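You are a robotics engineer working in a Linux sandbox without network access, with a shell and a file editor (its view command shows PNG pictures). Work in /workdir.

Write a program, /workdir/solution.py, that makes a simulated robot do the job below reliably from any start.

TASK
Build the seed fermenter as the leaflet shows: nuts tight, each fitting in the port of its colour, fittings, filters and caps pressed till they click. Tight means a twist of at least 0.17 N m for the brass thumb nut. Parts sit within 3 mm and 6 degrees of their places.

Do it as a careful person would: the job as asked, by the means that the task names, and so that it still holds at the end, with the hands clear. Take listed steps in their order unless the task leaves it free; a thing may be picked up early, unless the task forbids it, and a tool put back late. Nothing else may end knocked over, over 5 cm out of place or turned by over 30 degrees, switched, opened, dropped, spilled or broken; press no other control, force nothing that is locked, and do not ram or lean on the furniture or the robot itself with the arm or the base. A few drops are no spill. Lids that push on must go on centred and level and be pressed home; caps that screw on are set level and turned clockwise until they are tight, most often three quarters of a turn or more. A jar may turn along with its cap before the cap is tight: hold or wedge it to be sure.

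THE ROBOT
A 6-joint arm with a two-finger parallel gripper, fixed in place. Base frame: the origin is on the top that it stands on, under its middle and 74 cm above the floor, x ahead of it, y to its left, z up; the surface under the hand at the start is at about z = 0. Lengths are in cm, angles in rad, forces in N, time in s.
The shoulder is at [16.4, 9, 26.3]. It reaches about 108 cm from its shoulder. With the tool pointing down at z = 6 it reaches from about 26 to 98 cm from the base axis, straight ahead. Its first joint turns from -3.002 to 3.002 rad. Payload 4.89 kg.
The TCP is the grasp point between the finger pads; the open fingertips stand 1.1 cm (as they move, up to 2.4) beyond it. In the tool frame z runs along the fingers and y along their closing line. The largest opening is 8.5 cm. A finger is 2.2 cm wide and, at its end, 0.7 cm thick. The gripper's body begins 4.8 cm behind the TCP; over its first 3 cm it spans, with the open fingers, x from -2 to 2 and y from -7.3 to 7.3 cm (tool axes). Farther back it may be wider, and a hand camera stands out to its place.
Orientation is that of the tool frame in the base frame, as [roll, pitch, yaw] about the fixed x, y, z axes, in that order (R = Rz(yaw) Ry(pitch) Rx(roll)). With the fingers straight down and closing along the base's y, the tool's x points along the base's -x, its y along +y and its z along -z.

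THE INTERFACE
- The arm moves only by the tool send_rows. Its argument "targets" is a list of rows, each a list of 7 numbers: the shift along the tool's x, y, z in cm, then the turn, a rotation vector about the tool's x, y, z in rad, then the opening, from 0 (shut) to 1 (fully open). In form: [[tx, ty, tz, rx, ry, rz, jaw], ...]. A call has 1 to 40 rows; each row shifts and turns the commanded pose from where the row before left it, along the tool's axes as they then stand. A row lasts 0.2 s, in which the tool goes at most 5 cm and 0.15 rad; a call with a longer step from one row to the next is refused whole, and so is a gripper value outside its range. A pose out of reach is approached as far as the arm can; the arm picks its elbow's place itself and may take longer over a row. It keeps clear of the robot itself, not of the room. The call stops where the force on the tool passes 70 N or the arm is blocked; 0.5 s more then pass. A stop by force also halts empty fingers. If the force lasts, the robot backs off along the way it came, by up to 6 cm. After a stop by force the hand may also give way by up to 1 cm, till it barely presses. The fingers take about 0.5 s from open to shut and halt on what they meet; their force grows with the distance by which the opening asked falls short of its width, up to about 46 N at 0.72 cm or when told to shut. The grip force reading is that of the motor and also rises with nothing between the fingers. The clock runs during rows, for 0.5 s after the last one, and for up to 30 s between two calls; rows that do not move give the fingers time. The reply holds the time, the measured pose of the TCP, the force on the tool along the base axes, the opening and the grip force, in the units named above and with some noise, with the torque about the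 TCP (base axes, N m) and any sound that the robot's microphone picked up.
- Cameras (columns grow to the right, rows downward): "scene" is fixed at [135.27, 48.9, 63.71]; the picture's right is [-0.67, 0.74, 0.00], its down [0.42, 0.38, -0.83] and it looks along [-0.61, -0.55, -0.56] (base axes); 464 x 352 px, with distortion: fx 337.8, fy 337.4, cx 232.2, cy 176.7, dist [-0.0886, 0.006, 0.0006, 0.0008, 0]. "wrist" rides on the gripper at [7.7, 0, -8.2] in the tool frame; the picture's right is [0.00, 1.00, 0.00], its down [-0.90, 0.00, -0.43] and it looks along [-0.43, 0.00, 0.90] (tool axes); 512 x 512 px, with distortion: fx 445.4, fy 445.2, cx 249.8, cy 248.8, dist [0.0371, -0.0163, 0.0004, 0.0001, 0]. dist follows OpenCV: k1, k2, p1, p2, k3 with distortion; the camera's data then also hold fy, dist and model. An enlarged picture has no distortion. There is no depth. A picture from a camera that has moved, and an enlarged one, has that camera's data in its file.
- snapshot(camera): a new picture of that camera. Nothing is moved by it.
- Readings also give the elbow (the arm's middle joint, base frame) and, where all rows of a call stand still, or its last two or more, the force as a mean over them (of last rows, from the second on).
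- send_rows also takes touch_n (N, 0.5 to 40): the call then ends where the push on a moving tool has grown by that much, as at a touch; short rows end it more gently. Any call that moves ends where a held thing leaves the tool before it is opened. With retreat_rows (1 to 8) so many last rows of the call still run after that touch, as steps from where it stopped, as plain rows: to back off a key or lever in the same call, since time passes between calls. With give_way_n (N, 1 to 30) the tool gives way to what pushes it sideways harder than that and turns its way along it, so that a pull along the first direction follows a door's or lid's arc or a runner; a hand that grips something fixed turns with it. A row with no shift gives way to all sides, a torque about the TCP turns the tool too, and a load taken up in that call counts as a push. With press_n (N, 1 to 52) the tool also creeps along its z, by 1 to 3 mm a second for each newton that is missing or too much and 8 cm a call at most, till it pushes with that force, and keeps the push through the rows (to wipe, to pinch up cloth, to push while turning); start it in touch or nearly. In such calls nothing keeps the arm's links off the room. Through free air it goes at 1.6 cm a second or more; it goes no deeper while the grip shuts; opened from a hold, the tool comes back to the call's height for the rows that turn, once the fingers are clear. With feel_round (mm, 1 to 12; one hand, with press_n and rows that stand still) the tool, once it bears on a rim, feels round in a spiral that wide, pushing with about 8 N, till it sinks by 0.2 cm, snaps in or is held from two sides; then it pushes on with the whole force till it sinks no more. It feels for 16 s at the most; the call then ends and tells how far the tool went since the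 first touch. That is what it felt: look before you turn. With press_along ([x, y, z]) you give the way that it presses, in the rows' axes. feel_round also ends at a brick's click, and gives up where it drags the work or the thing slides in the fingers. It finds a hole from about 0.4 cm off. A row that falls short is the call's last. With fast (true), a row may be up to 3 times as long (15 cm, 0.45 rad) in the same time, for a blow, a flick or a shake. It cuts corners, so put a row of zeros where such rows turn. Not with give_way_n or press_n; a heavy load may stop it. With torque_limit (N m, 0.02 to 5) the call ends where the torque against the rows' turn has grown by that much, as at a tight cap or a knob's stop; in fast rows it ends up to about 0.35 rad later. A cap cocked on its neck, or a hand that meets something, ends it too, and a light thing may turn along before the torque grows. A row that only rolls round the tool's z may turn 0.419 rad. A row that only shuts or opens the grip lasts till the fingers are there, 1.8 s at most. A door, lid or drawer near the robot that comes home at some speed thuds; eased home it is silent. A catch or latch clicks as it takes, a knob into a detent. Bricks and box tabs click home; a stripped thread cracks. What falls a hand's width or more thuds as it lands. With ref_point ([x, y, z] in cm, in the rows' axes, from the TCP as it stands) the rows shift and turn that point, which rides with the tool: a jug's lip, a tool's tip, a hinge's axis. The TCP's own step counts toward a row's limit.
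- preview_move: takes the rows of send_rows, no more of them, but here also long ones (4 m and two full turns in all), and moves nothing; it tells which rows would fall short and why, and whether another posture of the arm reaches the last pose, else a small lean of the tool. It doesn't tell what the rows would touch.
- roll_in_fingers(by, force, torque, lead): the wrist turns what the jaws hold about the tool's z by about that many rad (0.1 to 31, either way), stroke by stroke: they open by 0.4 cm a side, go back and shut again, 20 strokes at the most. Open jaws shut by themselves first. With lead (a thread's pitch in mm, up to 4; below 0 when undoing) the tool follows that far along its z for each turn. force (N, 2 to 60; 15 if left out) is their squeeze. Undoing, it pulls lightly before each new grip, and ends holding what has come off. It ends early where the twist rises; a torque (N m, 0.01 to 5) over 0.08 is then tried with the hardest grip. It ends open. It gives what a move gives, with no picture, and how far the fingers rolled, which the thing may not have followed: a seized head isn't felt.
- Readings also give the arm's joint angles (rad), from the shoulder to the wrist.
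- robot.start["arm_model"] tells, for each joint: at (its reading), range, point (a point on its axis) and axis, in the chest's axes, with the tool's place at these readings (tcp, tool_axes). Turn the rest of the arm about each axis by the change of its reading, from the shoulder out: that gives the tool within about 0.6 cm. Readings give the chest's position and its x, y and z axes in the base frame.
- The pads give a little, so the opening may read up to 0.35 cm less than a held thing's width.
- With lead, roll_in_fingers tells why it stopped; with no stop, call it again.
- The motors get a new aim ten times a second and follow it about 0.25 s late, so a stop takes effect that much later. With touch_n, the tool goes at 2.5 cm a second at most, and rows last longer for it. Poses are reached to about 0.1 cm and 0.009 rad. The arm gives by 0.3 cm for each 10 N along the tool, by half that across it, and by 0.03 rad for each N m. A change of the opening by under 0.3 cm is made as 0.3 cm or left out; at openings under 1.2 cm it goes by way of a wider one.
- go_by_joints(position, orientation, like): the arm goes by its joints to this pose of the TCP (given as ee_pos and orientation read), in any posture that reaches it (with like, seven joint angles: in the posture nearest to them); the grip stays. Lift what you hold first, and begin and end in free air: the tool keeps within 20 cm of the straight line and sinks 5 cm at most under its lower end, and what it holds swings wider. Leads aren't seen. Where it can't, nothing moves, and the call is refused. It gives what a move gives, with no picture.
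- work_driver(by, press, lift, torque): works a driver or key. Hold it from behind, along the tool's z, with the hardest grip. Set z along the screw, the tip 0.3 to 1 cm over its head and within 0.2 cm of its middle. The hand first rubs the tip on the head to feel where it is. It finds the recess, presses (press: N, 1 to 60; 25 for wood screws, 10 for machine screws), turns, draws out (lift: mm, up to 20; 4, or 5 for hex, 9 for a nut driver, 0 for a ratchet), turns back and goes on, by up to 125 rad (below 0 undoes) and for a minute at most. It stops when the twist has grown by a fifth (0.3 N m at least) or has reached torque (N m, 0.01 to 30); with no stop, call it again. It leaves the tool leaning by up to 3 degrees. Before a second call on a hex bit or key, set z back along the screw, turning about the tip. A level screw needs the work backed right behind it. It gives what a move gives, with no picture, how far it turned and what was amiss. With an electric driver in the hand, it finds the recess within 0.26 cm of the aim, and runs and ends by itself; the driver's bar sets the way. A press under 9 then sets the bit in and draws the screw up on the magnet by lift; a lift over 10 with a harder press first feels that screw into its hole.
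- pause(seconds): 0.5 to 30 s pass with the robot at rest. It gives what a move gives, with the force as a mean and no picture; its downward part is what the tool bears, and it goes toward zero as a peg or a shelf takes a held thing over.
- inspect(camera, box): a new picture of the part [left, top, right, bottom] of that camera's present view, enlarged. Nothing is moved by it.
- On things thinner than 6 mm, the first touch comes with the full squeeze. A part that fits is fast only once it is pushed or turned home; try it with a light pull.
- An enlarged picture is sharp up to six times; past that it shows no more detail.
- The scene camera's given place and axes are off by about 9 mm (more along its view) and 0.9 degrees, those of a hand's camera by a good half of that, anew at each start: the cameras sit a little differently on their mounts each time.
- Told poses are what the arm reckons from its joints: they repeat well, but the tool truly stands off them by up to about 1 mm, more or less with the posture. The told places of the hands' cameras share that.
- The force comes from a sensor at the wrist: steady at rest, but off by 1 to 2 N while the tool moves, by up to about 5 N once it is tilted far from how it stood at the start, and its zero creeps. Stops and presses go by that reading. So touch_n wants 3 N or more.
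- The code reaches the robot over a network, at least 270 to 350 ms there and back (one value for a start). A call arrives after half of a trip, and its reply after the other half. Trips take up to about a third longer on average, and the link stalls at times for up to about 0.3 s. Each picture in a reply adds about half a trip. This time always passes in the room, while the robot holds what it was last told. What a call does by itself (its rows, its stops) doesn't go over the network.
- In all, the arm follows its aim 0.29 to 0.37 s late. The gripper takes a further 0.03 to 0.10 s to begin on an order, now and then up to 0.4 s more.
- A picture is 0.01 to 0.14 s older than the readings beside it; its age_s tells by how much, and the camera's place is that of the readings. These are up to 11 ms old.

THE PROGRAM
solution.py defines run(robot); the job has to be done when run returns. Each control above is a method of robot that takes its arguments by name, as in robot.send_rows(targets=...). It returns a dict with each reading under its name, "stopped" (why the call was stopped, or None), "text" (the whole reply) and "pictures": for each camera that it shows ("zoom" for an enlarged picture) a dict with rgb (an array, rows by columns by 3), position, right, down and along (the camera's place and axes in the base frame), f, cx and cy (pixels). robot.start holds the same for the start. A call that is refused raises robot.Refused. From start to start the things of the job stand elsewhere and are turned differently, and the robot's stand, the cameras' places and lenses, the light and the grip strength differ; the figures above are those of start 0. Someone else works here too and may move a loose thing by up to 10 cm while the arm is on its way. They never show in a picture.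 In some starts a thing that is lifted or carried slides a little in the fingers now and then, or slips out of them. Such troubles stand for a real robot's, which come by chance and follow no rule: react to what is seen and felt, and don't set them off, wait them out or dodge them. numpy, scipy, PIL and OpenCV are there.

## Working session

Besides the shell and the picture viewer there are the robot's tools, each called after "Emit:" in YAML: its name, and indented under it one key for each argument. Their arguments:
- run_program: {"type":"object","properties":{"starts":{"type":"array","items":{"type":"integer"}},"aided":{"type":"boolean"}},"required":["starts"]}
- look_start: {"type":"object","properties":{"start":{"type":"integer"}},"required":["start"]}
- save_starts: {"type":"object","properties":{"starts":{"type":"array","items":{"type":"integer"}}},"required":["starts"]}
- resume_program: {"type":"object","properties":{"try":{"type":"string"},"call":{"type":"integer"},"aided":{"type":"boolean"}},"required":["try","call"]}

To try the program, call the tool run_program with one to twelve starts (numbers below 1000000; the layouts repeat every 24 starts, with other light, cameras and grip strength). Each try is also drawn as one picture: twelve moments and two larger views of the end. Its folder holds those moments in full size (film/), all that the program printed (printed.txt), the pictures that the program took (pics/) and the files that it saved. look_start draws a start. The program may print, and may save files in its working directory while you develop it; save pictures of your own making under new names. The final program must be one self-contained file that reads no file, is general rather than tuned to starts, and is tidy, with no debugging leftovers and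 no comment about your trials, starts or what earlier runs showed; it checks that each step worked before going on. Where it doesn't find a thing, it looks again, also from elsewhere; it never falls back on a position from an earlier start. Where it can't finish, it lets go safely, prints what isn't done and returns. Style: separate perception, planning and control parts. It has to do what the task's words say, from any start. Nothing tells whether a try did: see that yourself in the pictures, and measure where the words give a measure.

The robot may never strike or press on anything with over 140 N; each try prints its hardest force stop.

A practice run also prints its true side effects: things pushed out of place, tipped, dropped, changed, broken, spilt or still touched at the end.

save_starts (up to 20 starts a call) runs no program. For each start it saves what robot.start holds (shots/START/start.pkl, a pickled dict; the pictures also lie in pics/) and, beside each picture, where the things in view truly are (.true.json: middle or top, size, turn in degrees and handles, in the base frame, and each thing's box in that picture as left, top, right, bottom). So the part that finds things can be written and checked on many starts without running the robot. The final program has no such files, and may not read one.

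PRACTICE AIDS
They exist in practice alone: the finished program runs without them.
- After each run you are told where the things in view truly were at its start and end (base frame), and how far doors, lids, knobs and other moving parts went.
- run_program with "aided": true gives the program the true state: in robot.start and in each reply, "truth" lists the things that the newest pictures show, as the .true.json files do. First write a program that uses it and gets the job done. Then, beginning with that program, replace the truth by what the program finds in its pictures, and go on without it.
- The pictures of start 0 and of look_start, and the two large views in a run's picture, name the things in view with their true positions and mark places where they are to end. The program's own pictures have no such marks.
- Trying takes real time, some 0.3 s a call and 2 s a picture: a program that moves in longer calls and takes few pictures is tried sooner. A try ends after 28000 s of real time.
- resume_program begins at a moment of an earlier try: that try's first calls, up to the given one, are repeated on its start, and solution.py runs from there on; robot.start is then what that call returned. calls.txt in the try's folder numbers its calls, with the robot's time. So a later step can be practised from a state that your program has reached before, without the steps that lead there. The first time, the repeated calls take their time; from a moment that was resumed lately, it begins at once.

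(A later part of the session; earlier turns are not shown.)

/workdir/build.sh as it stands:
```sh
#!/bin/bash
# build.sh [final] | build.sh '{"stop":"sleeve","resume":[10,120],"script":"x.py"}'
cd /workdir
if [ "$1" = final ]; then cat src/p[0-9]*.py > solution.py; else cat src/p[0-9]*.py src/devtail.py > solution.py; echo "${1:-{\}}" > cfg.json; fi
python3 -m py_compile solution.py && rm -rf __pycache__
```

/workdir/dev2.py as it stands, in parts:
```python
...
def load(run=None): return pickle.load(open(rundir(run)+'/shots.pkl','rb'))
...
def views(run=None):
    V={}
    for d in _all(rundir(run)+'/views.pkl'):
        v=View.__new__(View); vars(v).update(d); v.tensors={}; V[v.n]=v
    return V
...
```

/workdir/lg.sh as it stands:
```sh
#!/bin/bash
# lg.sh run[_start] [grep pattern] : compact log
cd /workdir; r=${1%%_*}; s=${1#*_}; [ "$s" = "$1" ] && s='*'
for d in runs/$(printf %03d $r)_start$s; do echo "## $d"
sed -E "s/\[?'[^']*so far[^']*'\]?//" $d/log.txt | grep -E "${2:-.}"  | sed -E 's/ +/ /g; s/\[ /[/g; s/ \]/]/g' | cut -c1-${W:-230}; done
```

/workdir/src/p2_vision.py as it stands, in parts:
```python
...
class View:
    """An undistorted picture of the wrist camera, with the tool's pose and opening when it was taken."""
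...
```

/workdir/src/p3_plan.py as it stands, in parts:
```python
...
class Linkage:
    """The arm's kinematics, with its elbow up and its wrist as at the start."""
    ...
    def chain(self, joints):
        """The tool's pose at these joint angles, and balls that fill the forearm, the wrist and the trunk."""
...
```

```bash
cd /workdir && cat src/p6_build.py
```

```text
# ------------------------------------------------------------------------------------------------
# The job
# ------------------------------------------------------------------------------------------------

NUT_TORQUES = (0.35, 0.35, 0.35, 0.25)  # in N m, tried in turn; all are well over the 0.17 that counts as tight
SEATED = 0.3                            # how far over its seat a part may end
ATTEMPTS = 6                            # at each step


class Builder:
    """Puts the parts in their places, in the leaflet's order."""

    def __init__(self, robot):
        self.shop = Workshop(robot)
        self.arm, self.eye, self.planner = self.shop.arm, self.shop.eye, self.shop.planner
        self.rest_pose = self.arm.pose
        self.ports = self.taken_from = None
        self.astray = []

    def steps(self):
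        """The leaflet, as (what is done, the part, its seat)."""
        thing = self.shop.thing
        vessel, plate = thing(VESSEL), thing(PLATE)

        def on(holder, height, entry, x=0.0, y=0.0):
            return Seat(holder, frame((x, y, height)), entry)

        nuts = [(nut, on(vessel, NUT_SEAT, STUD_TOP - NUT_SEAT, *stud))
                for nut, stud in zip([other for other in self.shop.things if other.kind is NUT], STUDS)]
        return [
            *[(self.thread_on, thing(kind), on(vessel, COLLAR + height, SPINDLE_TOP - COLLAR - height))
              for kind, height in ((TURBINE, 0), (SLEEVE, 2.4), (IMPELLER, 4.4))],
            (self.click_in, thing(SPINDLE_CAP), on(vessel, COLLAR + 6.9, 0.7)),
            (self.lay_on, thing(SEAL), on(vessel, RIM - 0.6, 0.6)),
            (self.lay_on, plate, on(vessel, POST_TOP, STUD_TOP - POST_TOP)),
            *[(self.set_nut, *nut) for nut in nuts],
            *[(self.run_down, *nut) for nut in nuts],
            *[(self.tighten, *nut) for nut in (3 * nuts[::-1])[:-1]],
            *[(self.click_in, thing(kind), on(plate, PLATE_THICKNESS, -kind.bottom, *self.ports[kind]))
              for kind in PORT_FITTINGS],
            (self.click_in, thing(CONDENSER), on(plate, BOSS_TOP, 1.2)),
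            *[(self.click_in, thing(kind), on(thing(holder), holder.top - 0.9, 0.9))
              for kind, holder in ((SAMPLE_CAP, SAMPLE_PIPE), (INLET_FILTER, SPARGER), (EXHAUST_FILTER, CONDENSER))]]

    # Taking a part to its seat

    def choose_grasp(self, part, seat):
        """The tool's pose in the part's frame that suits both ends best. Turns the seat to match.

        A part that cannot be taken as it lies is first stood up, or drawn to where there is room and reach.
        """
        for _ in range(6):
            choice = self.planner.grasp(part, seat.pose, self.hand_heights(part, seat), self.arm.roll)
            if choice:
                seat.local = seat.local @ upright((0, 0, 0), choice[1])
                return choice[0]
            if part.hangs or not (self.stand_up(part) or self.drag(part) or self.rake(part)):
                raise Missing(part, 'cannot be reached')
            if not part.hangs:
                self.astray.append(part)
                self.recover()
        raise Trouble(f'the {part.kind.name} does not stay upright')

    @staticmethod
    def hand_heights(part, seat):
        """The heights over its seat that the hand takes a part through."""
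        lowest = 0.0 if seat.entry < 3 or part.kind.rest else max(seat.entry - 3.8, 0)
        return lowest, lowest + 1.5, seat.entry + HOVER

    def stand_up(self, part):
        """Turns a fallen part upright, or part of the way: a fitting into its slot, any other on a free place.

        Tells whether there was a way to do so.
        """
        choice = None if part.kind.wall else self.planner.upturn(part, self.eye.bench)
        if choice:
            self.pick(part, choice[0])
            self.set_down(choice[1])
        return bool(choice)

    def drag(self, part):
        """Draws a part over the bench with the shut fingers. Tells whether there was a way to do so."""
        arm, choice = self.arm, self.planner.drag(part)
        if choice:
            pose, shift = choice
            arm.grip(0)
            self.shop.travel(moved(pose, 2 * UP))
            arm.settle(moved(pose, 0.7 * UP))
            arm.follow([moved(pose, -0.6 * UP)], 0.15, touch_n=3)
            arm.follow([moved(arm.pose, -0.12 * UP), moved(arm.pose, shift - 0.12 * UP)], 0.4, touch_n=12)
            arm.shift(2 * UP, 1.0)
        return bool(choice)

    def rake(self, part):
        """Draws a part nearer with the longest fitting in the rack. Tells whether there was a way to do so."""
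        shop, arm = self.shop, self.arm
        rod = max((thing for thing in shop.things if thing.pose is not None and thing.hangs),
                  key=lambda thing: thing.kind.grip - thing.kind.bottom, default=None)
        choice = rod and self.planner.grasp(rod, rod.pose, [0], arm.roll)
        plan = choice and self.planner.rake(part, (rod, inverse(choice[0])))
        if not plan:
            return False
        self.pick(rod, choice[0])
        shop.travel(moved(plan[0], HOVER * UP))
        shop.measure_load()
        pose, shift = self.planner.rake(part, shop.load) or plan
        shop.travel(moved(pose, HOVER * UP))
        arm.settle(moved(pose, 2 * UP))
        arm.follow([pose], 0.2, touch_n=3)
        arm.shift(shift, 0.3, touch_n=5)
        arm.shift(2 * UP - 0.2 * shift, 0.5)
        return True

    def pick(self, part, grasp):
        """Measures a part from close by, grips it and lifts it clear."""
        shop, arm, kind = self.shop, self.arm, part.kind
        arm.grip(kind.width + 2 * PLAY)
        over = part.highest - pad_corners(part.pose @ grasp, kind.width)[:, 2].min() + 0.6
        shop.travel(moved(part.pose @ grasp, APPROACH * UP))
        views = [shop.look_at(part, 1.2)]
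        shop.remeasure(part, views, 1.0)
        arm.settle(moved(part.pose @ grasp, min(over, APPROACH - 1) * UP))
        if arm.follow([part.pose @ grasp], 0.4, touch_n=6):
            raise Missing(part)
        views.append(shop.look_at(part, 0.5))
        shop.remeasure(part, views, 0.3, 0.3)
        arm.grip(0)
        if abs(arm.opening - kind.width + 0.15) > 0.4:
            raise Missing(part)
        held, pose = inverse(views[-1].tool) @ part.pose, arm.pose
        held[1, 3] = inverse(grasp)[1, 3]
        shop.load, self.taken_from = (part, held), part.pose
        stopped = arm.shift(2.5 * UP, 0.5, touch_n=12)
        shop.check_grip()
        if stopped:
            arm.follow([pose], 0.5, touch_n=20)
            shop.load = None
            raise Missing(part, 'does not come up')
        if part.hangs:
            arm.shift((-1 - kind.bottom) * UP, 1.0)
        shop.measure_load()

    def set_down(self, pose):
        """Sets the load down in about this pose, in the rack or where it can lie."""
        shop, (part, held) = self.shop, self.shop.load
        pose = self.planner.resting_place(part, held, pose, self.eye.bench)
        if Thing(part.kind, pose).hangs:
            slot = Seat(Thing(RACK, pose), np.eye(4), -part.kind.bottom)
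            shop.travel(self.tool_over(slot, slot.entry + HOVER))
            self.line_up(slot)
            self.insert(slot, 0.3)
        else:
            shop.travel(moved(pose @ inverse(held), HOVER * UP))
            shop.measure_load()
            self.arm.settle(moved(pose @ inverse(shop.load[1]), UP))
        self.arm.follow([moved(pose @ inverse(shop.load[1]), -0.4 * UP)], 0.2, touch_n=4)
        self.let_go()
        part.pose = shop.settled(part.kind, part.pose)

    def tool_over(self, seat, height):
        """The tool's pose that holds the load this high over the seat."""
        return seat.pose @ frame(height * UP) @ inverse(self.shop.load[1])

    def load_height(self, seat):
        self.shop.check_grip()
        return seat.height(self.arm.pose @ self.shop.load[1])

    def line_up(self, seat):
        """Brings the load just over the seat, till a picture shows the two in line."""
        part = self.shop.load[0]
        for _ in range(3):
            self.arm.settle(self.tool_over(seat, seat.entry + 0.6))
            if not self.shop.measure_load():
                raise Trouble(f'the {part.kind.name} is not seen in the hand')
            error = inverse(seat.pose) @ part.pose
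            if norm(apply(error, part.kind.bottom * UP)[:2]) < 0.07 and norm(lean_of(error)) < 0.012:
                break

    def check_hold(self, seat, grasp):
        """Raises Trouble if the load has turned in the fingers so that the hand no longer has room at the seat."""
        part, held = self.shop.load
        if norm(turn_between(np.eye(4), grasp @ held)) > 0.1 and self.planner.room_over(
                self.tool_over(seat, 0), self.hand_heights(part, seat), part.kind.width + 0.8, (part,)) < 0:
            raise Trouble(f'the {part.kind.name} has turned in the fingers')

    def fetch(self, part, seat):
        """Picks the part up and lines it up over its seat. The plate would hide the vessel, which is seen first."""
        shop = self.shop
        if part.kind is PLATE:
            shop.face(shop.base.middle, 30, 0.0, 0.3)
            shop.remeasure(shop.base, [shop.look_at(shop.base)], 1.0)
        grasp = self.choose_grasp(part, seat)
        self.pick(part, grasp)
        self.check_hold(seat, grasp)
        shop.travel(self.tool_over(seat, seat.entry + HOVER))
        shop.measure_load()
        self.check_hold(seat, grasp)
        if part.kind is not PLATE:
            mouth = apply(seat.pose, (seat.entry + part.kind.bottom - 1) * UP)
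            is_bare = not any(thing.mounted and thing.kind.rest for thing in shop.things)
            lean = 0.02 * (shop.base.kind is PLATE and is_bare)
            shop.remeasure(shop.base, [self.eye.look(mouth, 3), self.eye.look()], 1.0, 0.1, lean)
        self.line_up(seat)

    def lower(self, seat, height, touch=6):
        """Lowers the load to this height over the seat, or till it touches. Returns the height that it got to."""
        now = self.load_height(seat)
        is_over = now > seat.entry + 0.3
        goal = self.tool_over(seat, height) if is_over else moved(self.arm.pose, (height - now) * seat.pose[:3, 2])
        self.arm.follow([goal], 0.2 if now - height < 3.2 else 0.4, touch_n=touch)
        return self.load_height(seat)

    def insert(self, seat, height, most=12):
        """Lowers the load to this height over the seat.

        Where it catches, the hand yields, then feels for the hole, and then pushes, with this force at most.
        """
        arm, caught_at, tries = self.arm, np.inf, 0
        arm.clicked = False
        for _ in range(7):
            now = self.load_height(seat)
            if now > height + 0.2 and not arm.clicked:
                now = self.lower(seat, height)
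            if now < height + 0.2 or arm.clicked:
                return
            caught_at, tries = now, 0 if now < caught_at - 0.3 else tries + 1
            if tries > 3:
                break
            if tries % 2:
                arm.feel_in()
            else:
                arm.press(most if tries else 12, min(now - height - 0.15, 0.3))
        arm.shift((seat.entry + 1 - self.load_height(seat)) * UP, 1.0)
        raise Trouble(f'the {self.shop.load[0].kind.name} does not go into its place')

    def let_go(self):
        part, held = self.shop.load
        self.shop.load, part.pose = None, self.arm.pose @ held
        self.arm.grip(part.kind.width + 0.8)
        self.arm.shift(APPROACH * UP, 1.5)

    def check_seated(self, part, seat, allowance=SEATED):
        part.mounted = False
        part.mounted = self.shop.sits_down(part, seat, allowance)
        if not part.mounted:
            raise Trouble(f'the {part.kind.name} does not sit down')

    # The kinds of step

    def thread_on(self, part, seat):
        """Takes a part down the spindle as far as the hand goes into the vessel, and lets it slide home."""
        if not part.mounted:
            self.fetch(part, seat)
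            self.insert(seat, seat.entry - 0.8)
            stack = [self.shop.thing(kind) for kind in (TURBINE, SLEEVE, IMPELLER)]
            heights = np.arange(self.load_height(seat) - 0.2, 0, -0.2)
            clear = [self.planner.room_over(self.tool_over(seat, height), [0], part.kind.width + 0.8, stack) > 0.3
                     for height in heights] + [False]
            if clear[0]:
                self.lower(seat, heights[np.argmin(clear) - 1], 8)
            self.let_go()
        self.check_seated(part, seat)

    def lay_on(self, part, seat):
        """Lowers a part till its seat bears it."""
        if not part.mounted:
            self.fetch(part, seat)
            if seat.entry > 1:
                self.insert(seat, seat.entry - 0.8)
                self.insert(seat, 0.5)
            self.lower(seat, -0.2, 5)
            self.let_go()
        self.check_seated(part, seat)

    def click_in(self, part, seat):
        """Presses a part home: in the grip as far as that holds, and then from above."""
        arm, snug = self.arm, np.clip(seat.entry - 0.65, 0.2, 0.5)
        if not part.mounted:
            self.fetch(part, seat)
            if seat.entry > 3:
                self.insert(seat, seat.entry - 0.8)
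            self.insert(seat, snug, 26)
            arm.press(26)
            self.let_go()
            self.check_seated(part, seat, SEATED if arm.clicked else SEATED + snug + 0.1)
        if not arm.clicked:
            self.press_from_above(part)
            self.check_seated(part, seat)
        if not arm.clicked:
            raise Trouble(f'the {part.kind.name} does not click')

    def press_from_above(self, part):
        self.shop.touch_top(part, part.kind.top)
        self.arm.press(52)
        self.arm.shift(2 * UP)
        self.arm.grip(part.kind.width + 0.8)

    def set_nut(self, nut, seat):
        if not nut.mounted:
            self.fetch(nut, seat)
            self.insert(seat, 0.6)
            self.let_go()
        self.check_seated(nut, seat, 0.8)

    def spin(self, nut, seat, strokes):
        """Turns the nut by so many long strokes with a light grip, or till it resists."""
        arm, shop = self.arm, self.shop
        if not nut.mounted:
            self.set_nut(nut, seat)
        arm.grip(NUT.width + 0.9)
        shop.travel(self.planner.stance(nut.middle + APPROACH * UP, arm.opening, [nut], -WRIST_SWING))
        shop.remeasure(shop.base, [self.eye.look()], 0.5, 0.1, 0.02)
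        arm.twist(-WRIST_SWING - arm.roll)
        place = apply(seat.pose, seat.height(nut.pose) * UP + holding(NUT, 0, 0, 0)[:3, 3])
        pose = frame(place, heading(yaw_of(arm.pose @ frame(axes=DOWNWARD))))
        arm.settle(moved(pose, 1.6 * UP))
        if arm.follow([pose], 0.4, touch_n=6):
            raise Trouble('the fingers do not get round a nut')
        for _ in range(strokes):
            arm.grip(NUT.width - 0.2)
            stopped = arm.twist(2 * WRIST_SWING, THREAD_PITCH, torque_limit=0.08)
            arm.grip(NUT.width + 0.9)
            if stopped and 'left the tool' not in stopped:
                return
            arm.twist(-WRIST_SWING - arm.roll)

    def run_down(self, nut, seat):
        """Brings a nut down to just over the plate, which one nut alone would tip."""
        for _ in range(2):
            self.spin(nut, seat, round((seat.height(nut.pose) - 0.12) / THREAD_PITCH))
            self.arm.shift(APPROACH * UP)
            self.check_seated(nut, seat, 0.8)
            if seat.height(nut.pose) < SEATED:
                break

    def tighten(self, nut, seat):
        """Tightens a nut. That draws the plate down and may ease the others, so they take turns several times."""
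        self.spin(nut, seat, 6)
        is_tight = any(self.arm.tighten(torque) for torque in NUT_TORQUES)
        self.arm.shift(APPROACH * UP)
        self.shop.remeasure(self.shop.base, [self.eye.look()], 0.5, 0.1, 0.02)
        self.check_seated(nut, seat, 0.8)
        if not is_tight or seat.height(nut.pose) > SEATED:
            raise Trouble('a nut does not get tight')

    # Going through the job

    def free_hand(self):
        """Lifts the hand clear, and puts what it holds back where it was taken from."""
        shop, arm = self.shop, self.arm
        shop.check_grip()
        if shop.load:
            arm.shift(max(3, 1.5 - shop.load[0].kind.bottom) * UP, 1.0)
            self.set_down(self.taken_from)
        else:
            arm.grip(min(max(arm.opening, 1.5) + 0.8, FULL_OPENING))
            arm.shift(APPROACH * UP, 1.5)

    def recover(self, part=None, seat=None):
        """Frees the hand, and looks again for whatever has gone astray: first on its seat, if it was let go there."""
        self.free_hand()
        while self.astray:
            self.arm.grip(FULL_OPENING)
            if self.astray[0] is not part:
                self.shop.find_again(self.astray[0])
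            elif not self.shop.is_on_seat(part, seat):
                self.shop.find_again(part)
                part.mounted = seat.holds(part.pose)
                self.astray += [thing for thing in self.shop.knocked(part) if thing not in self.astray]
            self.astray.pop(0)

    def attempt(self, action, *arguments):
        """Does a step; where it goes wrong, recovers and tries again."""
        for number in range(1, ATTEMPTS + 1):
            try:
                if number > 1:
                    self.recover(*arguments)
                return action(*arguments)
            except Trouble as trouble:
                if isinstance(trouble, Lost) or number == ATTEMPTS:
                    raise
                if isinstance(trouble, Missing) and trouble.thing not in self.astray:
                    self.astray.append(trouble.thing)

    def prepare(self):
        """Calibrates the camera, reads the colours of the ports and finds all the parts."""
        self.arm.grip(FULL_OPENING)
        if self.ports is None:
            self.ports = self.shop.calibrate()
            self.shop.thing(VESSEL).mounted = True
        self.shop.survey([thing for thing in self.shop.things if thing.pose is None and thing.kind is not RACK])
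        self.shop.note_rack()

    def build(self):
        """Goes through the leaflet, tells what is left undone, and takes the hand clear."""
        steps = None
        try:
            self.attempt(self.prepare)
            steps = self.steps()
            while steps:
                self.attempt(*steps[0])
                steps.pop(0)
            print('The fermenter is built.')
        except (Trouble, ArithmeticError, ValueError, cv2.error) as trouble:
            left = ', '.join(dict.fromkeys(part.kind.name for _, part, _ in steps)) if steps else 'all parts'
            print(f'Stopped, as {trouble}. Not done: {left}.')
        try:
            self.free_hand()
            self.shop.travel(moved(self.rest_pose, 5 * UP))
        except Trouble as trouble:
            print(f'The hand could not be taken clear: {trouble}.')


def run(robot):
    Builder(robot).build()
```

```bash
cd /workdir && cat dev2.py; ls runs/045_start127 runs/045_start127/pics | head -40; sed -n 1,80p runs/045_start127/calls.txt | cut -c1-200
```

```text
import pickle,glob,time,os,sys,json
import numpy as np,cv2
np.set_printoptions(suppress=True,linewidth=200,precision=3)
for f in sorted(glob.glob('/workdir/src/p[0-9]*.py')): exec(compile(open(f).read(),f,'exec'))
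def last(k=1): return sorted(glob.glob('/workdir/runs/*'))[-k]
def rundir(run=None): return last() if run is None else glob.glob('/workdir/runs/%03d_*'%run)[0] if isinstance(run,int) else '/workdir/runs/%03d_start%d'%run if isinstance(run,tuple) else run
def load(run=None): return pickle.load(open(rundir(run)+'/shots.pkl','rb'))
def show(ims,cols=4,size=400,out='/workdir/v/a.png',labels=None):
    rows=(len(ims)+cols-1)//cols
    M=np.zeros((rows*size,cols*size,3),np.uint8)
    for k,i in enumerate(ims):
        if isinstance(i,dict): i=i['rgb']
        if hasattr(i,'rgb'): i=i.rgb
        s=size/max(i.shape[:2]); i=cv2.resize(np.ascontiguousarray(i),None,fx=s,fy=s,interpolation=cv2.INTER_AREA if s<1 else cv2.INTER_CUBIC)[:size,:size].copy()
        if labels: cv2.putText(i,str(labels[k]),(3,14),0,0.45,(255,255,0),1)
        M[k//cols*size:k//cols*size+i.shape[0],k%cols*size:k%cols*size+i.shape[1]]=i
    cv2.imwrite(out,M[...,::-1])
def overlay(eye,shape,pose,view,others=()):
    s=Sight(view,shape,lambda x:np.linalg.inv(eye.camera(view))@pose,eye.veil(view,others))
    im=cv2.resize(view.rgb,None,fx=2,fy=2,interpolation=cv2.INTER_CUBIC)
    if s.linearise(np.zeros(1)):
        o,w=s.offsets(0.02)
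        for u,o,w,sc in zip(s.at,o,w,s.scale):
            cv2.circle(im,tuple(np.round((u*2+0.5)*8).astype(int)),20,(0,255,0) if w>0.3 and abs(o)<max(1.3/sc,0.02) else (255,0,255),-1,cv2.LINE_AA,3)
    return im
def _all(path):
    out=[]
    with open(path,'rb') as f:
        while True:
            try: out.append(pickle.load(f))
            except EOFError: return out
def views(run=None):
    V={}
    for d in _all(rundir(run)+'/views.pkl'):
        v=View.__new__(View); vars(v).update(d); v.tensors={}; V[v.n]=v
    return V
def fits(run=None): return _all(rundir(run)+'/fits.pkl')
KIND={k.name:k for k in (*ALL_PARTS,RACK)}
def eye_for(v):
    e=Eye.__new__(Eye); e.mount=v.mount; e.bench=v.bench; e.bench_colour=v.bench_colour; return e
def show_fits(run,ns,cols=4,size=480):
    V=views(run); ims=[];L=[]
    for n in ns:
        F=[f for f in fits(run) if n in f['views'] and f['name'] in KIND]; v=V[n]
        if not F: ims.append(v.rgb); L.append(str(n)); continue
        f=F[-1] if len(F)<4 else max(F,key=lambda f:f['q']); e=eye_for(v); e.mount=f['mount']
        ims.append(overlay(e,KIND[f['name']].whole if f.get('whole') else KIND[f['name']].shape,f['pose'],v,[Thing(KIND[k],p) for k,p in f['others']])); L.append('%d %s %.2f'%(n,f['name'],f['q']))
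    show(ims,cols,size,labels=L)
def job_at(run,call):
    st=pickle.load(open(rundir(run)+'/ck%04d.pkl'%call,'rb'))
    class R: start=st['start']
    s=Builder(R)
    for t, d in zip(s.shop.things, st['things']): vars(t).update(d)
    vars(s.eye).update(st['eye']); vars(s.arm).update(st['arm'])
    s.ports = {k: st['ports'][k.name] for k in PORT_FITTINGS}
    s.shop.load = st['load'] and (s.shop.things[st['load'][0]], st['load'][1])
    return s
runs/045_start127:
calls.txt
film
film.png
pics
printed.txt
solution.py

runs/045_start127/pics:
000_scene.json
000_scene.png
000_wrist.json
000_wrist.png
003_zoom.json
003_zoom.png
004_zoom.json
004_zoom.png
006_zoom.json
006_zoom.png
009_zoom.json
009_zoom.png
011_zoom.json
011_zoom.png
014_zoom.json
014_zoom.png
016_zoom.json
016_zoom.png
019_zoom.json
019_zoom.png
021_zoom.json
021_zoom.png
024_zoom.json
024_zoom.png
028_zoom.json
028_zoom.png
030_zoom.json
030_zoom.png
045_zoom.json
045_zoom.png
046_zoom.json
1 1.3 s send_rows
2 4.1 s send_rows
3 4.5 s inspect
4 5.3 s inspect
5 7.1 s inspect
6 14.7 s send_rows
7 15.1 s inspect
8 18.1 s send_rows
9 18.5 s inspect
10 21.9 s send_rows
11 22.3 s inspect
12 24.1 s send_rows
13 24.5 s inspect
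14 27.9 s send_rows
15 28.2 s inspect
16 31.2 s send_rows
17 31.6 s inspect
18 34.0 s send_rows
19 34.3 s inspect
20 38.5 s send_rows
21 39.7 s send_rows
22 40.1 s inspect
23 44.3 s send_rows
24 44.7 s inspect
25 57.5 s send_rows
26 59.3 s send_rows
27 61.2 s send_rows
28 64.6 s send_rows
29 65.8 s send_rows
30 67.8 s send_rows
31 69.2 s send_rows
32 71.0 s send_rows
33 72.4 s send_rows
34 76.6 s send_rows
35 77.0 s inspect
36 77.8 s inspect
37 79.8 s inspect
38 87.6 s send_rows
39 88.0 s inspect
40 91.0 s send_rows
41 91.4 s inspect
42 94.8 s send_rows
43 95.2 s inspect
44 97.0 s send_rows
45 97.3 s inspect
46 100.7 s send_rows
47 101.1 s inspect
48 104.1 s send_rows
49 104.4 s inspect
50 106.8 s send_rows
51 107.2 s inspect
52 111.4 s send_rows
53 112.6 s send_rows
54 112.9 s inspect
55 117.1 s send_rows
56 117.5 s inspect
57 129.8 s send_rows
58 131.6 s send_rows
59 133.4 s send_rows
60 136.6 s send_rows
61 137.8 s send_rows
62 139.8 s send_rows
63 141.2 s send_rows
64 143.0 s send_rows
65 144.4 s send_rows
66 148.7 s send_rows
67 149.1 s inspect
68 149.8 s inspect
69 151.9 s inspect
70 159.5 s send_rows
71 159.9 s inspect
72 162.9 s send_rows
73 163.3 s inspect
74 166.7 s send_rows
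75 167.1 s inspect
76 168.9 s send_rows
77 169.3 s inspect
78 172.8 s send_rows
79 173.2 s inspect
80 176.2 s send_rows
```

```bash
cd /workdir && ./build.sh '{"stop":0,"all":true,"set":{"ATTEMPTS":1}}' && cat runs/045_start127/pics/000_wrist.json && cat start0/pics/000_wrist.json && sed -n 1,140p src/p1_parts.py
```

```text
{"position": [37.3, 24.59, 40.73], "right": [-0.0008, 1.0, 0.0003], "down": [0.9026, 0.0006, 0.4304], "along": [0.4304, 0.0006, -0.9026], "f": 445.4, "cx": 249.8, "cy": 248.8, "fy": 445.2, "dist": [0.0371, -0.0163, 0.0004, 0.0001, 0], "model": "radial", "age_s": 0.04}{"position": [38.77, -26.36, 37.52], "right": [0.0003, 1.0, -0.001], "down": [0.9025, 0.0002, 0.4305], "along": [0.4305, -0.0011, -0.9025], "f": 445.4, "cx": 249.8, "cy": 248.8, "fy": 445.2, "dist": [0.0371, -0.0163, 0.0004, 0.0001, 0], "model": "radial", "age_s": 0.027}# ------------------------------------------------------------------------------------------------
# The parts
# ------------------------------------------------------------------------------------------------

class Shape:
    """Upright round bodies (x, y, outline of (radius, height)), drawn circles (x, y, z, radius) and straight edges.

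    Screens are further bodies that hide what lies behind them but have no edges of their own.
    """

    def __init__(self, bodies, circles=(), lines=(), screens=()):
        self.bodies = [(x, y, np.array(outline, float)) for x, y, outline in bodies]
        self.drawn = len(circles)
        self.circles = list(circles) + [(x, y, z, r) for x, y, outline in self.bodies for r, z in outline]
        self.lines = [(np.array(a, float), np.array(b, float)) for a, b in lines]
        self.cones = np.array([(x, y, *a, *b) for x, y, outline in list(bodies) + list(screens)
                               for a, b in zip(outline, outline[1:]) if b[1] - a[1] > 0.03]).reshape(-1, 6)

    def outline_edges(self, eye):
        """The straight sides of the bodies, as an eye at this place sees them."""
        for x, y, outline in self.bodies:
            far, toward = np.hypot(eye[0] - x, eye[1] - y), np.arctan2(eye[1] - y, eye[0] - x)
            for (r0, z0), (r1, z1) in zip(outline, outline[1:]):
                if z1 - z0 > 0.2:
                    cosine = (r0 + (r1 - r0) / (z1 - z0) * (eye[2] - z0)) / max(far, 1e-6)
                    for angle in toward + np.arccos(cosine) * np.array([1, -1]) if abs(cosine) < 0.98 else ():
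                        yield np.r_[polar(r0, angle), z0] + [x, y, 0], np.r_[polar(r1, angle), z1] + [x, y, 0]

    def edges(self, eye, gap):
        """Points about gap apart, and their tangents, on the edges that an eye at this place can see."""
        points, tangents, lifts = [], [], []
        for index, (x, y, z, r) in enumerate(self.circles):
            a = np.linspace(0, 2 * np.pi, int(np.clip(2 * np.pi * r / gap, 14, 100)), endpoint=False)
            points.append(np.c_[x + r * np.cos(a), y + r * np.sin(a), z + 0 * a])
            tangents.append(np.c_[-np.sin(a), np.cos(a), 0 * a])
            lifts.append(np.full(len(a), 0.12 * np.sign(eye[2] - z) * (index < self.drawn)))
        for a, b in self.lines + list(self.outline_edges(eye)):
            count = int(np.clip(norm(b - a) / gap, 1, 40))
            points.append(a + np.outer((np.arange(count) + 0.5) / count, b - a))
            tangents.append(np.tile(unit(b - a), (count, 1)))
            lifts.append(np.zeros(count))
        points, tangents = np.vstack(points), np.vstack(tangents)
        seen = ~self.hides(points + np.outer(np.concatenate(lifts), UP), eye, -0.012)
        return points[seen], tangents[seen]

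    def hides(self, points, eye, margin):
        """Which of the points lie behind the shape, grown by the margin, for an eye at this place."""
        x, y, r0, z0, r1, z1 = self.cones.T[:, :, None]
        rx, ry, rz = (eye - points).T
        rz = np.where(abs(rz) < 1e-6, 1e-6, rz)
        dx, dy, z = points[:, 0] - x, points[:, 1] - y, points[:, 2]
        a, b = (z0 - margin - z) / rz, (z1 + margin - z) / rz
        first, last = np.maximum(np.minimum(a, b), 0), np.minimum(np.maximum(a, b), 1)
        nearest = np.clip(-(dx * rx + dy * ry) / np.maximum(rx * rx + ry * ry, 1e-9), first, last)
        inside = np.zeros(dx.shape, bool)
        for t in (nearest, first, last):
            radius = r0 + (r1 - r0) * np.clip((z + t * rz - z0) / (z1 - z0), 0, 1) + margin
            inside |= np.hypot(dx + t * rx, dy + t * ry) < radius
        return (inside & (first < last)).any(0)


def lathe(outline, circles=(), lines=()):
    """A shape that is round about its z axis; circles are given as (radius, height)."""
    return Shape([(0, 0, outline)], [(0, 0, z, r) for r, z in circles], lines)


def blades(count, *edges):
    return [(turn(angle * UP) @ a, turn(angle * UP) @ b)
            for angle in np.arange(count) * 2 * np.pi / count for a, b in edges]


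@dataclass(frozen=True, eq=False)
class Kind:
    """What is known of a part. Heights are in its own frame: from its foot, or from a fitting's shoulder."""
    name: str
    shape: Shape
    colour: str
    patch: tuple             # inner radius, outer radius and height of a face of that colour
    signs: tuple             # circles (radius, height) by which it is spotted from above
    bulk: tuple              # rings (x, y, inner radius, outer radius, bottom, top) that it fills
    width: float = 0.0       # between the fingers
    grip: float = 0.0        # height down to which the fingertips may reach
    wall: float = 0.0        # distance of the grasp from its axis
    rest: float = 0.0        # height of its frame above the bench before it is fitted
    period: float = 0.0      # turn after which it looks the same; 0 if it is round
    most_lean: int = 180     # in degrees; 90 if it is the same upside down
    waist: tuple = (0, 0)    # heights between which it has that width
    whole: Shape = None      # its shape out of the rack, where more of it shows
    least_fit: float = 0.35  # share of its edges that a picture must confirm, to show it in a pose

    @cached_property
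    def bottom(self):
        return min(ring[4] for ring in self.bulk)

    @cached_property
    def top(self):
        return max(ring[5] for ring in self.bulk)

    @cached_property
    def radius(self):
        return max(np.hypot(ring[0], ring[1]) + ring[3] for ring in self.bulk)

    @cached_property
    def is_plain(self):
        """Whether it is nowhere wider than at its waist."""
        return self.radius < self.width / 2 + 0.1

    @cached_property
    def heart(self):
        """The middle of its coloured body."""
        return UP * (np.mean(self.waist) if self.is_plain else self.top / 2)

    @cached_property
    def size(self):
        """Half the length of that body."""
        return max(self.radius, np.ptp(self.waist) / 2)

    @cached_property
    def reach(self):
        """How far it reaches from there."""
        return max(np.hypot(np.hypot(x, y) + r, z - self.heart[2]) for x, y, _, r, *ends in self.bulk for z in ends)

    @cached_property
    def skin(self):
        """Points all over it, as balls of no size."""
        return np.array([(x + outer * np.cos(angle), y + outer * np.sin(angle), z, 0)
                         for x, y, _, outer, bottom, top in self.bulk
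                         for z in np.linspace(bottom, top, int((top - bottom) / 1.5) + 2)
                         for angle in np.linspace(0, 2 * np.pi, int(4 * outer) + 10, endpoint=False)])


def stack(*steps):
    """Bulk of solid cylinders (radius, bottom, top) on the axis."""
    return tuple((0, 0, 0, *step) for step in steps)


STUDS = [polar(6.6, angle) for angle in np.radians([90, 205, 335])]
PORTS = [polar(3.5, angle) for angle in np.radians(np.arange(0, 360, 60))]
COLLAR, SPINDLE_TOP, RIM, POST_TOP, STUD_TOP = 3.9, 11.5, 12.1, 12.7, 15.0  # heights in the vessel
NUT_SEAT, THREAD_PITCH = 14.0, 0.1
```

Emit:
run_program:
  starts: [127]
  aided: true

```text
start 127: the program ran to its end; ended at 77 s after 34 calls; force stops 0; side effects: none; picture: runs/046_start127/film.png
truly, at the start (base frame, cm): fermenter vessel middle [69.3, -0.7, 7.5], turned 176.0 degrees; steel turbine middle [82.2, 10.3, 1.2], turned -180.0 degrees; white spacer sleeve middle [80.2, 15.0, 1.0], turned -148.0 degrees; teal impeller middle [97.0, 14.8, 1.2], turned -173.0 degrees; red seal ring middle [108.9, -0.8, 0.6], turned 160.0 degrees; beige head plate middle [92.5, -2.7, 1.7], turned 180.0 degrees; purple spindle cap middle [103.5, 16.6, 0.7], turned 166.0 degrees; brass thumb nut middle [55.8, -5.0, 0.9], turned 162.0 degrees; brass thumb nut middle [64.9, 11.9, 0.9], turned 178.0 degrees; brass thumb nut middle [57.4, 2.1, 0.9], turned 154.0 degrees; red acidity probe middle [36.6, -17.5, 7.1], turned 170.0 degrees; blue oxygen probe middle [53.9, -20.6, 7.1], turned 170.0 degrees; yellow temperature sensor middle [40.9, -18.3, 7.0], turned 170.0 degrees; green air sparger middle [32.2, -16.7, 7.5], turned 170.0 degrees; orange sample pipe middle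 [49.6, -19.8, 7.0], turned 170.0 degrees; black blanking bung middle [58.2, -21.4, 9.8], turned 170.0 degrees
truly, at the end (base frame, cm): fermenter vessel middle [69.3, -0.7, 7.5], turned 176.0 degrees; steel turbine middle [82.2, 10.3, 1.2], turned -180.0 degrees; white spacer sleeve middle [80.2, 15.0, 1.0], turned -148.0 degrees; teal impeller middle [97.0, 14.8, 1.2], turned -173.0 degrees; red seal ring middle [108.9, -0.8, 0.6], turned 160.0 degrees; beige head plate middle [92.5, -2.7, 1.7], turned 180.0 degrees; purple spindle cap middle [103.5, 16.6, 0.7], turned 166.0 degrees; brass thumb nut middle [55.8, -5.0, 0.9], turned 162.0 degrees; brass thumb nut middle [64.9, 11.9, 0.9], turned 178.0 degrees; brass thumb nut middle [57.4, 2.1, 0.9], turned 154.0 degrees; red acidity probe middle [36.6, -17.5, 7.1], turned 170.0 degrees; blue oxygen probe middle [53.9, -20.6, 7.1], turned 170.0 degrees; yellow temperature sensor middle [40.9, -18.3, 7.0], turned 170.0 degrees; green air sparger middle [32.2, -16.7, 7.5], turned 170.0 degrees; orange sample pipe middle [49.6, -19.8, 7.0], turned 170.0 degrees; black blanking bung middle [58.2, -21.4, 9.8], turned 170.0 degrees
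Stopped, as the spindle is not felt where it is seen. Not done: all parts.
```

```bash
cd /workdir && W=260 ./lg.sh 46_127 | cut -c1-260 | tail -42
```

```text
[19|20] send_rows 6 [-8.07 -16.19 -7.47] {} -> z 29.27 F [0.5, -0.4, 0.3] T [0.07, 0.05, 0.02] o 8.51 g 0.1 
[21|22] send_rows 15 [0.21 -9.11 -3.58] {} -> z 32.88 F [0.2, 0.0, 0.0] T [0.02, 0.01, 0.01] o 8.51 g 0.0 
[22|22] send_rows 1 [0.46 -0.3 0.05] {} -> z 32.87 F [0.1, 0.3, 0.1] T [-0.03, 0.01, 0.01] o 8.51 g 0.0 
[24|24] send_rows 15 [-1.4 -9.46 3.68] {} -> z 29.13 F [-0.4, 0.5, 0.0] T [-0.08, -0.04, 0.05] o 8.51 g 0.2 
[25|29] calibrate [-0.245 0.274 -2.344 0.268 -0.073 0.177] [array([92.644, -1.63 , 0.048, 0. , 0. , 179.598])] q 0.92
[25|29] fit head plate [7, 9, 11, 13, 15, 18] q 0.93 d [0. 0. 0. 0.012 -0.007 -0.] at [92.644 -1.63 0.048 -0.012 0.007 179.598]
[25|29] fit head plate [7, 9, 11, 13, 15, 18] q 0.80 d [0. 0. 0.007 0.011 -0.021 -0.007] at [92.644 -1.63 0.054 -0.011 0.021 -60.408]
[25|29] fit head plate [7, 9, 11, 13, 15, 18] q 0.80 d [0. 0.001 0.005 0.01 -0.015 0.002] at [92.644 -1.629 0.053 -0.01 0.015 59.6]
[25|30] fit head plate [7, 9, 11, 13, 15, 18] q 0.93 d [0. 0. -0. 0.008 -0.005 0.001] at [92.644 -1.63 0.048 -0.02 0.012 179.599]
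[25|30] fit head plate [7, 9, 11, 13, 15, 18] q 0.93 d [0. 0. -0. 0.008 -0.005 0.001] at [92.644 -1.63 0.048 -0.02 0.012 179.599]
[25|30] fit head plate [7, 9, 11, 13, 15, 18] q 0.93 d [0. 0. -0. 0.008 -0.005 0.001] at [92.644 -1.63 0.048 -0.02 0.012 179.599]
[25|30] fit head plate [7, 9, 11, 13, 15, 18] q 0.93 d [0. 0. -0. 0.006 -0.003 0.] at [92.644 -1.63 0.048 -0.026 0.016 179.599]
[25|30] fit head plate [7, 9, 11, 13, 15, 18] q 0.80 d [0. 0. 0.006 0.007 -0.019 -0.006] at [92.644 -1.629 0.054 -0.027 0.031 -60.407]
[25|31] fit head plate [7, 9, 11, 13, 15, 18] q 0.80 d [0. 0.001 0.005 0.006 -0.013 0.003] at [92.644 -1.629 0.053 -0.026 0.025 59.601]
[25|31] fit head plate [7, 9, 11, 13, 15, 18] q 0.93 d [0. 0. 0. 0.004 -0.003 0.] at [92.644 -1.63 0.048 -0.03 0.019 179.599]
[25|31] fit head plate [7, 9, 11, 13, 15, 18] q 0.93 d [0. 0. 0. 0.004 -0.003 0.] at [92.644 -1.63 0.048 -0.03 0.019 179.599]
[25|31] fit head plate [7, 9, 11, 13, 15, 18] q 0.93 d [0. 0. 0. 0.004 -0.003 0.] at [92.644 -1.63 0.048 -0.03 0.019 179.599]
[25|32] fit vessel [20, 23, 25] q 0.71 d [0.012 -0.28 0.008 0.022 -0.001 -8.015] at [69.45 -0.622 0.055 -0.022 0.003 175.803]
[25|32] fit vessel [20, 23, 25] q 0.46 d [0.011 -0.279 0.013 0.049 0.002 -7.211] at [69.449 -0.621 0.061 -0.049 0.002 -63.393]
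[25|32] fit vessel [20, 23, 25] q 0.61 d [0.013 -0.279 0.009 0.03 -0.025 -2.996] at [69.45 -0.622 0.057 -0.03 0.025 60.822]
[25|33] fit vessel [20, 23, 25] q 0.71 d [0. 0.001 -0. 0.005 -0.001 -0.002] at [69.45 -0.622 0.055 -0.027 0.004 175.801]
[25|33] fit vessel [20, 23, 25] q 0.71 d [0. 0.001 -0. 0.005 -0.001 -0.002] at [69.45 -0.622 0.055 -0.027 0.004 175.801]
[25|33] fit vessel [20, 23, 25] q 0.71 d [0. 0.001 -0. 0.005 -0.001 -0.002] at [69.45 -0.622 0.055 -0.027 0.004 175.801]
[25|33] fit vessel [20, 23, 25] q 0.71 d [0. 0. 0. 0.001 -0. 0.] at [69.45 -0.621 0.055 -0.029 0.004 175.801]
[25|33] fit vessel [20, 23, 25] q 0.62 d [-0.001 0.002 -0.002 0.014 0.019 -5.] at [69.449 -0.62 0.053 -0.042 -0.012 -69.199]
[25|33] fit vessel [20, 23, 25] q 0.61 d [0. 0. 0. 0.008 -0.025 5.019] at [69.45 -0.621 0.056 -0.037 0.026 60.821]
[25|34] fit vessel [20, 23, 25] q 0.71 d [0. 0. 0. -0. 0. 0.001] at [69.45 -0.621 0.055 -0.028 0.004 175.802]
[25|34] fit vessel [20, 23, 25] q 0.71 d [0. 0. 0. -0. 0. 0.001] at [69.45 -0.621 0.055 -0.028 0.004 175.802]
[25|34] fit vessel [20, 23, 25] q 0.71 d [0. 0. 0. -0. 0. 0.001] at [69.45 -0.621 0.055 -0.028 0.004 175.802]
[25|35] calibrate [-0.234 0.274 -2.322 0.27 -0.097 0.118] [array([92.645, -1.629, 0.038, -0.03 , 0.019, 179.657]), array([69.45 , -0.622, 0.047, -0.029, 0.004, 175.859])] q 0.80
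[26|39] send_rows 2 [0. 0. 0.] {} -> z 29.13 F [-0.26, 0.17, 0.13] T [-0.01, -0.06, 0.04] o 0.0 g 48.6 
[27|40] send_rows 4 [-5.69 -0.25 12.69] {} -> z 16.36 F [0.3, -0.3, 0.3] T [0.05, 0.05, 0.02] o 0.0 g 48.6 
[28|41] send_rows 4 [0.01 0. 0.93] {'touch_n': 12} -> z 15.56 F [0.1, 0.1, 0.4] T [-0.01, 0.0, 0.03] o 0.0 g 48.1 
[29|43] send_rows 13 [-0.03 -0.02 1.23] {'touch_n': 3} -> z 14.31 F [0.3, -0.1, 0.4] T [0.03, 0.04, 0.03] o 0.0 g 47.9 
[30|43] send_rows 1 [0. 0.01 -2.] {} -> z 16.28 F [0.4, -0.2, -0.1] T [0.02, 0.05, 0.01] o 0.0 g 47.9 
[31|44] send_rows 2 [0. 0. 0.] {} -> z 16.27 F [0.27, -0.15, -0.1] T [0.02, 0.02, 0.02] o 8.51 g 0.0 
[31|44] !! TROUBLE the spindle is not felt where it is seen
[32|45] send_rows 2 [0. 0. 0.] {} -> z 16.27 F [0.27, -0.14, -0.14] T [-0.02, 0.05, 0.02] o 8.51 g 0.2 
[33|45] send_rows 4 [0.01 0.02 -5.] {} -> z 21.28 F [-0.1, -0.3, -0.2] T [0.02, -0.02, 0.0] o 8.51 g 0.1 
[34|47] send_rows 16 [-9.31 22.37 -17.32] {} -> z 38.57 F [0.5, -0.3, 0.6] T [0.06, 0.06, 0.02] o 8.51 g 0.0 
[34|47] TRUTH [('fermenter vessel', [69.3, -0.7, 7.5]), ('steel turbine', [82.2, 10.3, 1.2]), ('white spacer sleeve', [80.2, 15.0, 1.0]), ('teal impeller', [97.0, 14.8, 1.2]), ('red seal ring', [108.9, -0.8, 0.6]), ('beige head plate', [92.5, -2.7, 1.7]), ('pu
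[34|47] END real 47s
```

```bash
cd /workdir && cat > q_.py <<'E'
from dev2 import *
V=views((46,127))
for n,v in V.items(): print(n, v.tool[:3,3], v.tool[:3,2], v.focal)
for f in sorted(glob.glob('shots/*/start.pkl'),key=lambda f:int(f.split('/')[1])):
    s=pickle.load(open(f,'rb')); p=s['pictures']['wrist']
    print(f.split('/')[1], (View(p,8.5).tool[:3,3]-s['ee_pos']).round(2), end=' | ')
E
OMP_NUM_THREADS=1 python3 q_.py; grep send_rows runs/046_start127/log.txt | head -14 | cut -c1-120
```

```text
3 [65.689 -1.037 34.671] [-0.144  0.001 -0.99 ] 449.8
4 [65.681 -1.019 34.672] [-0.143  0.001 -0.99 ] 778.5
5 [65.68  -1.018 34.671] [-0.143  0.001 -0.99 ] 1034.5
7 [89.473 -0.408 15.281] [ 0.305 -0.15  -0.94 ] 656.6
9 [91.566 -4.522 25.003] [-0.01 -0.14 -0.99] 925.4
11 [88.836 -1.459 15.104] [ 0.052 -0.008 -0.999] 651.0
13 [87.293 -1.29  26.765] [-0.14   0.003 -0.99 ] 976.6
15 [91.219  0.49  15.406] [-0.005  0.046 -0.999] 658.5
18 [90.218 -1.73  23.099] [ 0.307  0.143 -0.941] 869.4
20 [72.254  4.457 28.327] [ 0.007  0.007 -1.   ] 755.3
23 [61.931 -0.269 31.932] [-0.002  0.002 -1.   ] 847.0
25 [71.895 -5.115 28.181] [-0.007 -0.007 -1.   ] 748.0
0 [ 0.08 -0.1  -0.03] | 1 [-0.03  0.11 -0.03] | 2 [-0.11  0.02 -0.05] | 3 [-0.02 -0.15 -0.03] | 4 [-0.09  0.02 -0.05] | 5 [-0.04  0.1  -0.05] | 6 [-0.18 -0.01 -0.05] | 7 [ 0.06 -0.12 -0.05] | 8 [-0.   -0.12 -0.03] | 9 [ 0.1  -0.03 -0.03] | 10 [-0.07 -0.01 -0.03] | 11 [ 0.03  0.1  -0.05] | 12 [-0.14  0.02 -0.05] | 13 [ 0.14 -0.   -0.02] | 14 [ 0.01  0.1  -0.06] | 15 [-0.03 -0.07 -0.06] | 16 [ 0.05 -0.1  -0.05] | 17 [-0.09  0.1  -0.05] | 18 [-0.05 -0.11 -0.04] | 19 [ 0.05 -0.11 -0.05] | 20 [-0.01 -0.08 -0.02] | 21 [-0.27  0.19 -0.19] | 22 [-0.12 -0.06 -0.06] | 23 [-0.11 -0.12 -0.04] | [1|0]     send_rows 2 [0. 0. 0.] {} -> z 33.50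 F [-0.01, 0.0, 0.0] T [-0.01, -0.04, 0.0] o 8.51 g 0.1  
[2|1]     send_rows 9 [-20.75 -25.63  -3.  ] {} -> z 35.64 F [0.1, 0.7, 0.1] T [-0.1, 0.02, 0.01] o 8.51 g 0.1  
[6|10]     send_rows 22 [-11.15 -16.34  20.05] {} -> z 16.32 F [0.2, 0.0, 0.5] T [0.02, 0.05, 0.06] o 8.51 g 0.1  
[8|11]     send_rows 9 [ 7.27  1.17 -8.16] {} -> z 25.99 F [0.8, -0.2, -0.3] T [0.03, 0.11, 0.01] o 8.51 g 0.1  
[10|13]     send_rows 11 [-0.19  4.34  9.59] {} -> z 16.05 F [0.3, -0.1, 0.7] T [0.01, 0.04, 0.02] o 8.51 g 0.0  
[12|14]     send_rows 3 [  1.51   0.22 -11.67] {} -> z 27.79 F [-0.2, -0.7, 0.1] T [0.12, -0.04, -0.01] o 8.51 g 0.1  
[14|16]     send_rows 11 [-2.87  3.89 11.09] {} -> z 16.36 F [0.1, -0.1, -0.1] T [0.01, 0.02, 0.03] o 8.51 g 0.1  
[16|18]     send_rows 9 [-1.19  0.89 -8.09] {} -> z 24.24 F [0.1, -0.3, 0.1] T [0.06, 0.0, 0.03] o 8.51 g 0.1  
[17|18]     send_rows 1 [-0.44  0.21 -0.13] {} -> z 24.18 F [-0.3, 0.3, -0.3] T [-0.03, -0.07, 0.01] o 8.51 g 0.1  
[19|20]     send_rows 6 [ -8.07 -16.19  -7.47] {} -> z 29.27 F [0.5, -0.4, 0.3] T [0.07, 0.05, 0.02] o 8.51 g 0.1  
[21|22]     send_rows 15 [ 0.21 -9.11 -3.58] {} -> z 32.88 F [0.2, 0.0, 0.0] T [0.02, 0.01, 0.01] o 8.51 g 0.0  
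[22|22]     send_rows 1 [ 0.46 -0.3   0.05] {} -> z 32.87 F [0.1, 0.3, 0.1] T [-0.03, 0.01, 0.01] o 8.51 g 0.0  
[24|24]     send_rows 15 [-1.4  -9.46  3.68] {} -> z 29.13 F [-0.4, 0.5, 0.0] T [-0.08, -0.04, 0.05] o 8.51 g 0.2  
[26|39]     send_rows 2 [0. 0. 0.] {} -> z 29.13 F [-0.26, 0.17, 0.13] T [-0.01, -0.06, 0.04] o 0.0 g 48.6  
```

Emit:
save_starts:
  starts: [127]

```text
shots/127: start.pkl, pics/000_scene.true.json, pics/000_wrist.true.json
```

```bash
cd /workdir && cat > q_.py <<'E'
from dev2 import *
for n in (127,7,21):
    s=pickle.load(open(f'shots/{n}/start.pkl','rb')); p=s['pictures']['wrist']
    print(n,s['ee_pos'],s['orientation'],p['position'],p['along'],(View(p,8.5).tool[:3,3]-s['ee_pos']).round(2), s['arm_model']['tcp'])
    print([k for k in s], s.get('text','')[:100])
    L=Linkage(s); j=np.delete(s['joint angles'],2); print(L.chain(j)[0][:3,3])
E
OMP_NUM_THREADS=1 python3 q_.py; cat shots/127/pics/000_wrist.json; echo; cut -c1-600 shots/127/pics/000_wrist.true.json | head -5
```

```text
127 [44.44, 24.51, 33.49] [3.142, 0.0, 3.142] [37.3  24.59 40.73] [ 0.43   0.001 -0.903] [ 0.55  0.09 -0.92] [44.45, 24.51, 7.22]
['stopped', 'text', 't', 'ee_pos', 'orientation', 'force', 'ft_torque', 'opening', 'grip_force', 'joint angles', 'elbow', 'chest position', 'chest axes', 'pictures', 'arm_model'] t: 0.0
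ee_pos: [44.44, 24.51, 33.49]
orientation: [3.142, 0.0, 3.142]
force: [0.0, 0.0, 0.0]
ft_torq
[44.459 24.517 33.516]
7 [54.59, -11.52, 30.67] [-3.141, 0.0, -3.141] [ 46.97 -11.64  38.79] [ 0.43   0.    -0.903] [ 0.06 -0.12 -0.05] [54.58, -11.53, 4.39]
['stopped', 'text', 't', 'ee_pos', 'orientation', 'force', 'ft_torque', 'opening', 'grip_force', 'joint angles', 'elbow', 'chest position', 'chest axes', 'pictures', 'arm_model'] t: 0.0
ee_pos: [54.59, -11.52, 30.67]
orientation: [-3.141, 0.0, -3.141]
force: [0.0, 0.0, 0.0]
ft_t
[ 54.582 -11.511  30.637]
21 [40.1, -35.65, 26.12] [3.141, 0.0, 3.141] [ 32.16 -35.47  34.11] [ 0.428 -0.    -0.903] [-0.27  0.19 -0.19] [40.1, -35.63, -0.17]
['stopped', 'text', 't', 'ee_pos', 'orientation', 'force', 'ft_torque', 'opening', 'grip_force', 'joint angles', 'elbow', 'chest position', 'chest axes', 'pictures', 'arm_model'] t: 0.0
ee_pos: [40.1, -35.65, 26.12]
orientation: [3.141, 0.0, 3.141]
force: [0.0, 0.0, 0.0]
ft_torq
[ 40.085 -35.57   26.131]
{"position": [37.3, 24.59, 40.73], "right": [-0.0008, 1.0, 0.0003], "down": [0.9026, 0.0006, 0.4304], "along": [0.4304, 0.0006, -0.9026], "f": 445.4, "cx": 249.8, "cy": 248.8, "fy": 445.2, "dist": [0.0371, -0.0163, 0.0004, 0.0001, 0], "model": "radial", "age_s": 0.04}
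{"time_s": 0.0, "things": [{"name": "fermenter vessel", "centre": [69.3, -0.7, 7.5], "size": [16.0, 16.0, 15.0], "yaw": 176.0, "tilt": 0, "foot_top_z": [0.0, 15.0], "box": [-16, 290, 91, 425]}, {"name": "steel turbine", "centre": [82.2, 10.3, 1.2], "size": [4.2, 3.7, 2.4], "yaw": -180.0, "tilt": 0, "foot_top_z": [0.0, 2.4], "box": [125, 419, 158, 449]}, {"name": "white spacer sleeve", "centre": [80.2, 15.0, 1.0], "size": [1.5, 1.4, 2.0], "yaw": -148.0, "tilt": 0, "foot_top_z": [0.0, 2.0], "box": [170, 411, 185, 431]}, {"name": "teal impeller", "centre": [97.0, 14.8, 1.2], "size": [3.8, 4.4, 2.
```

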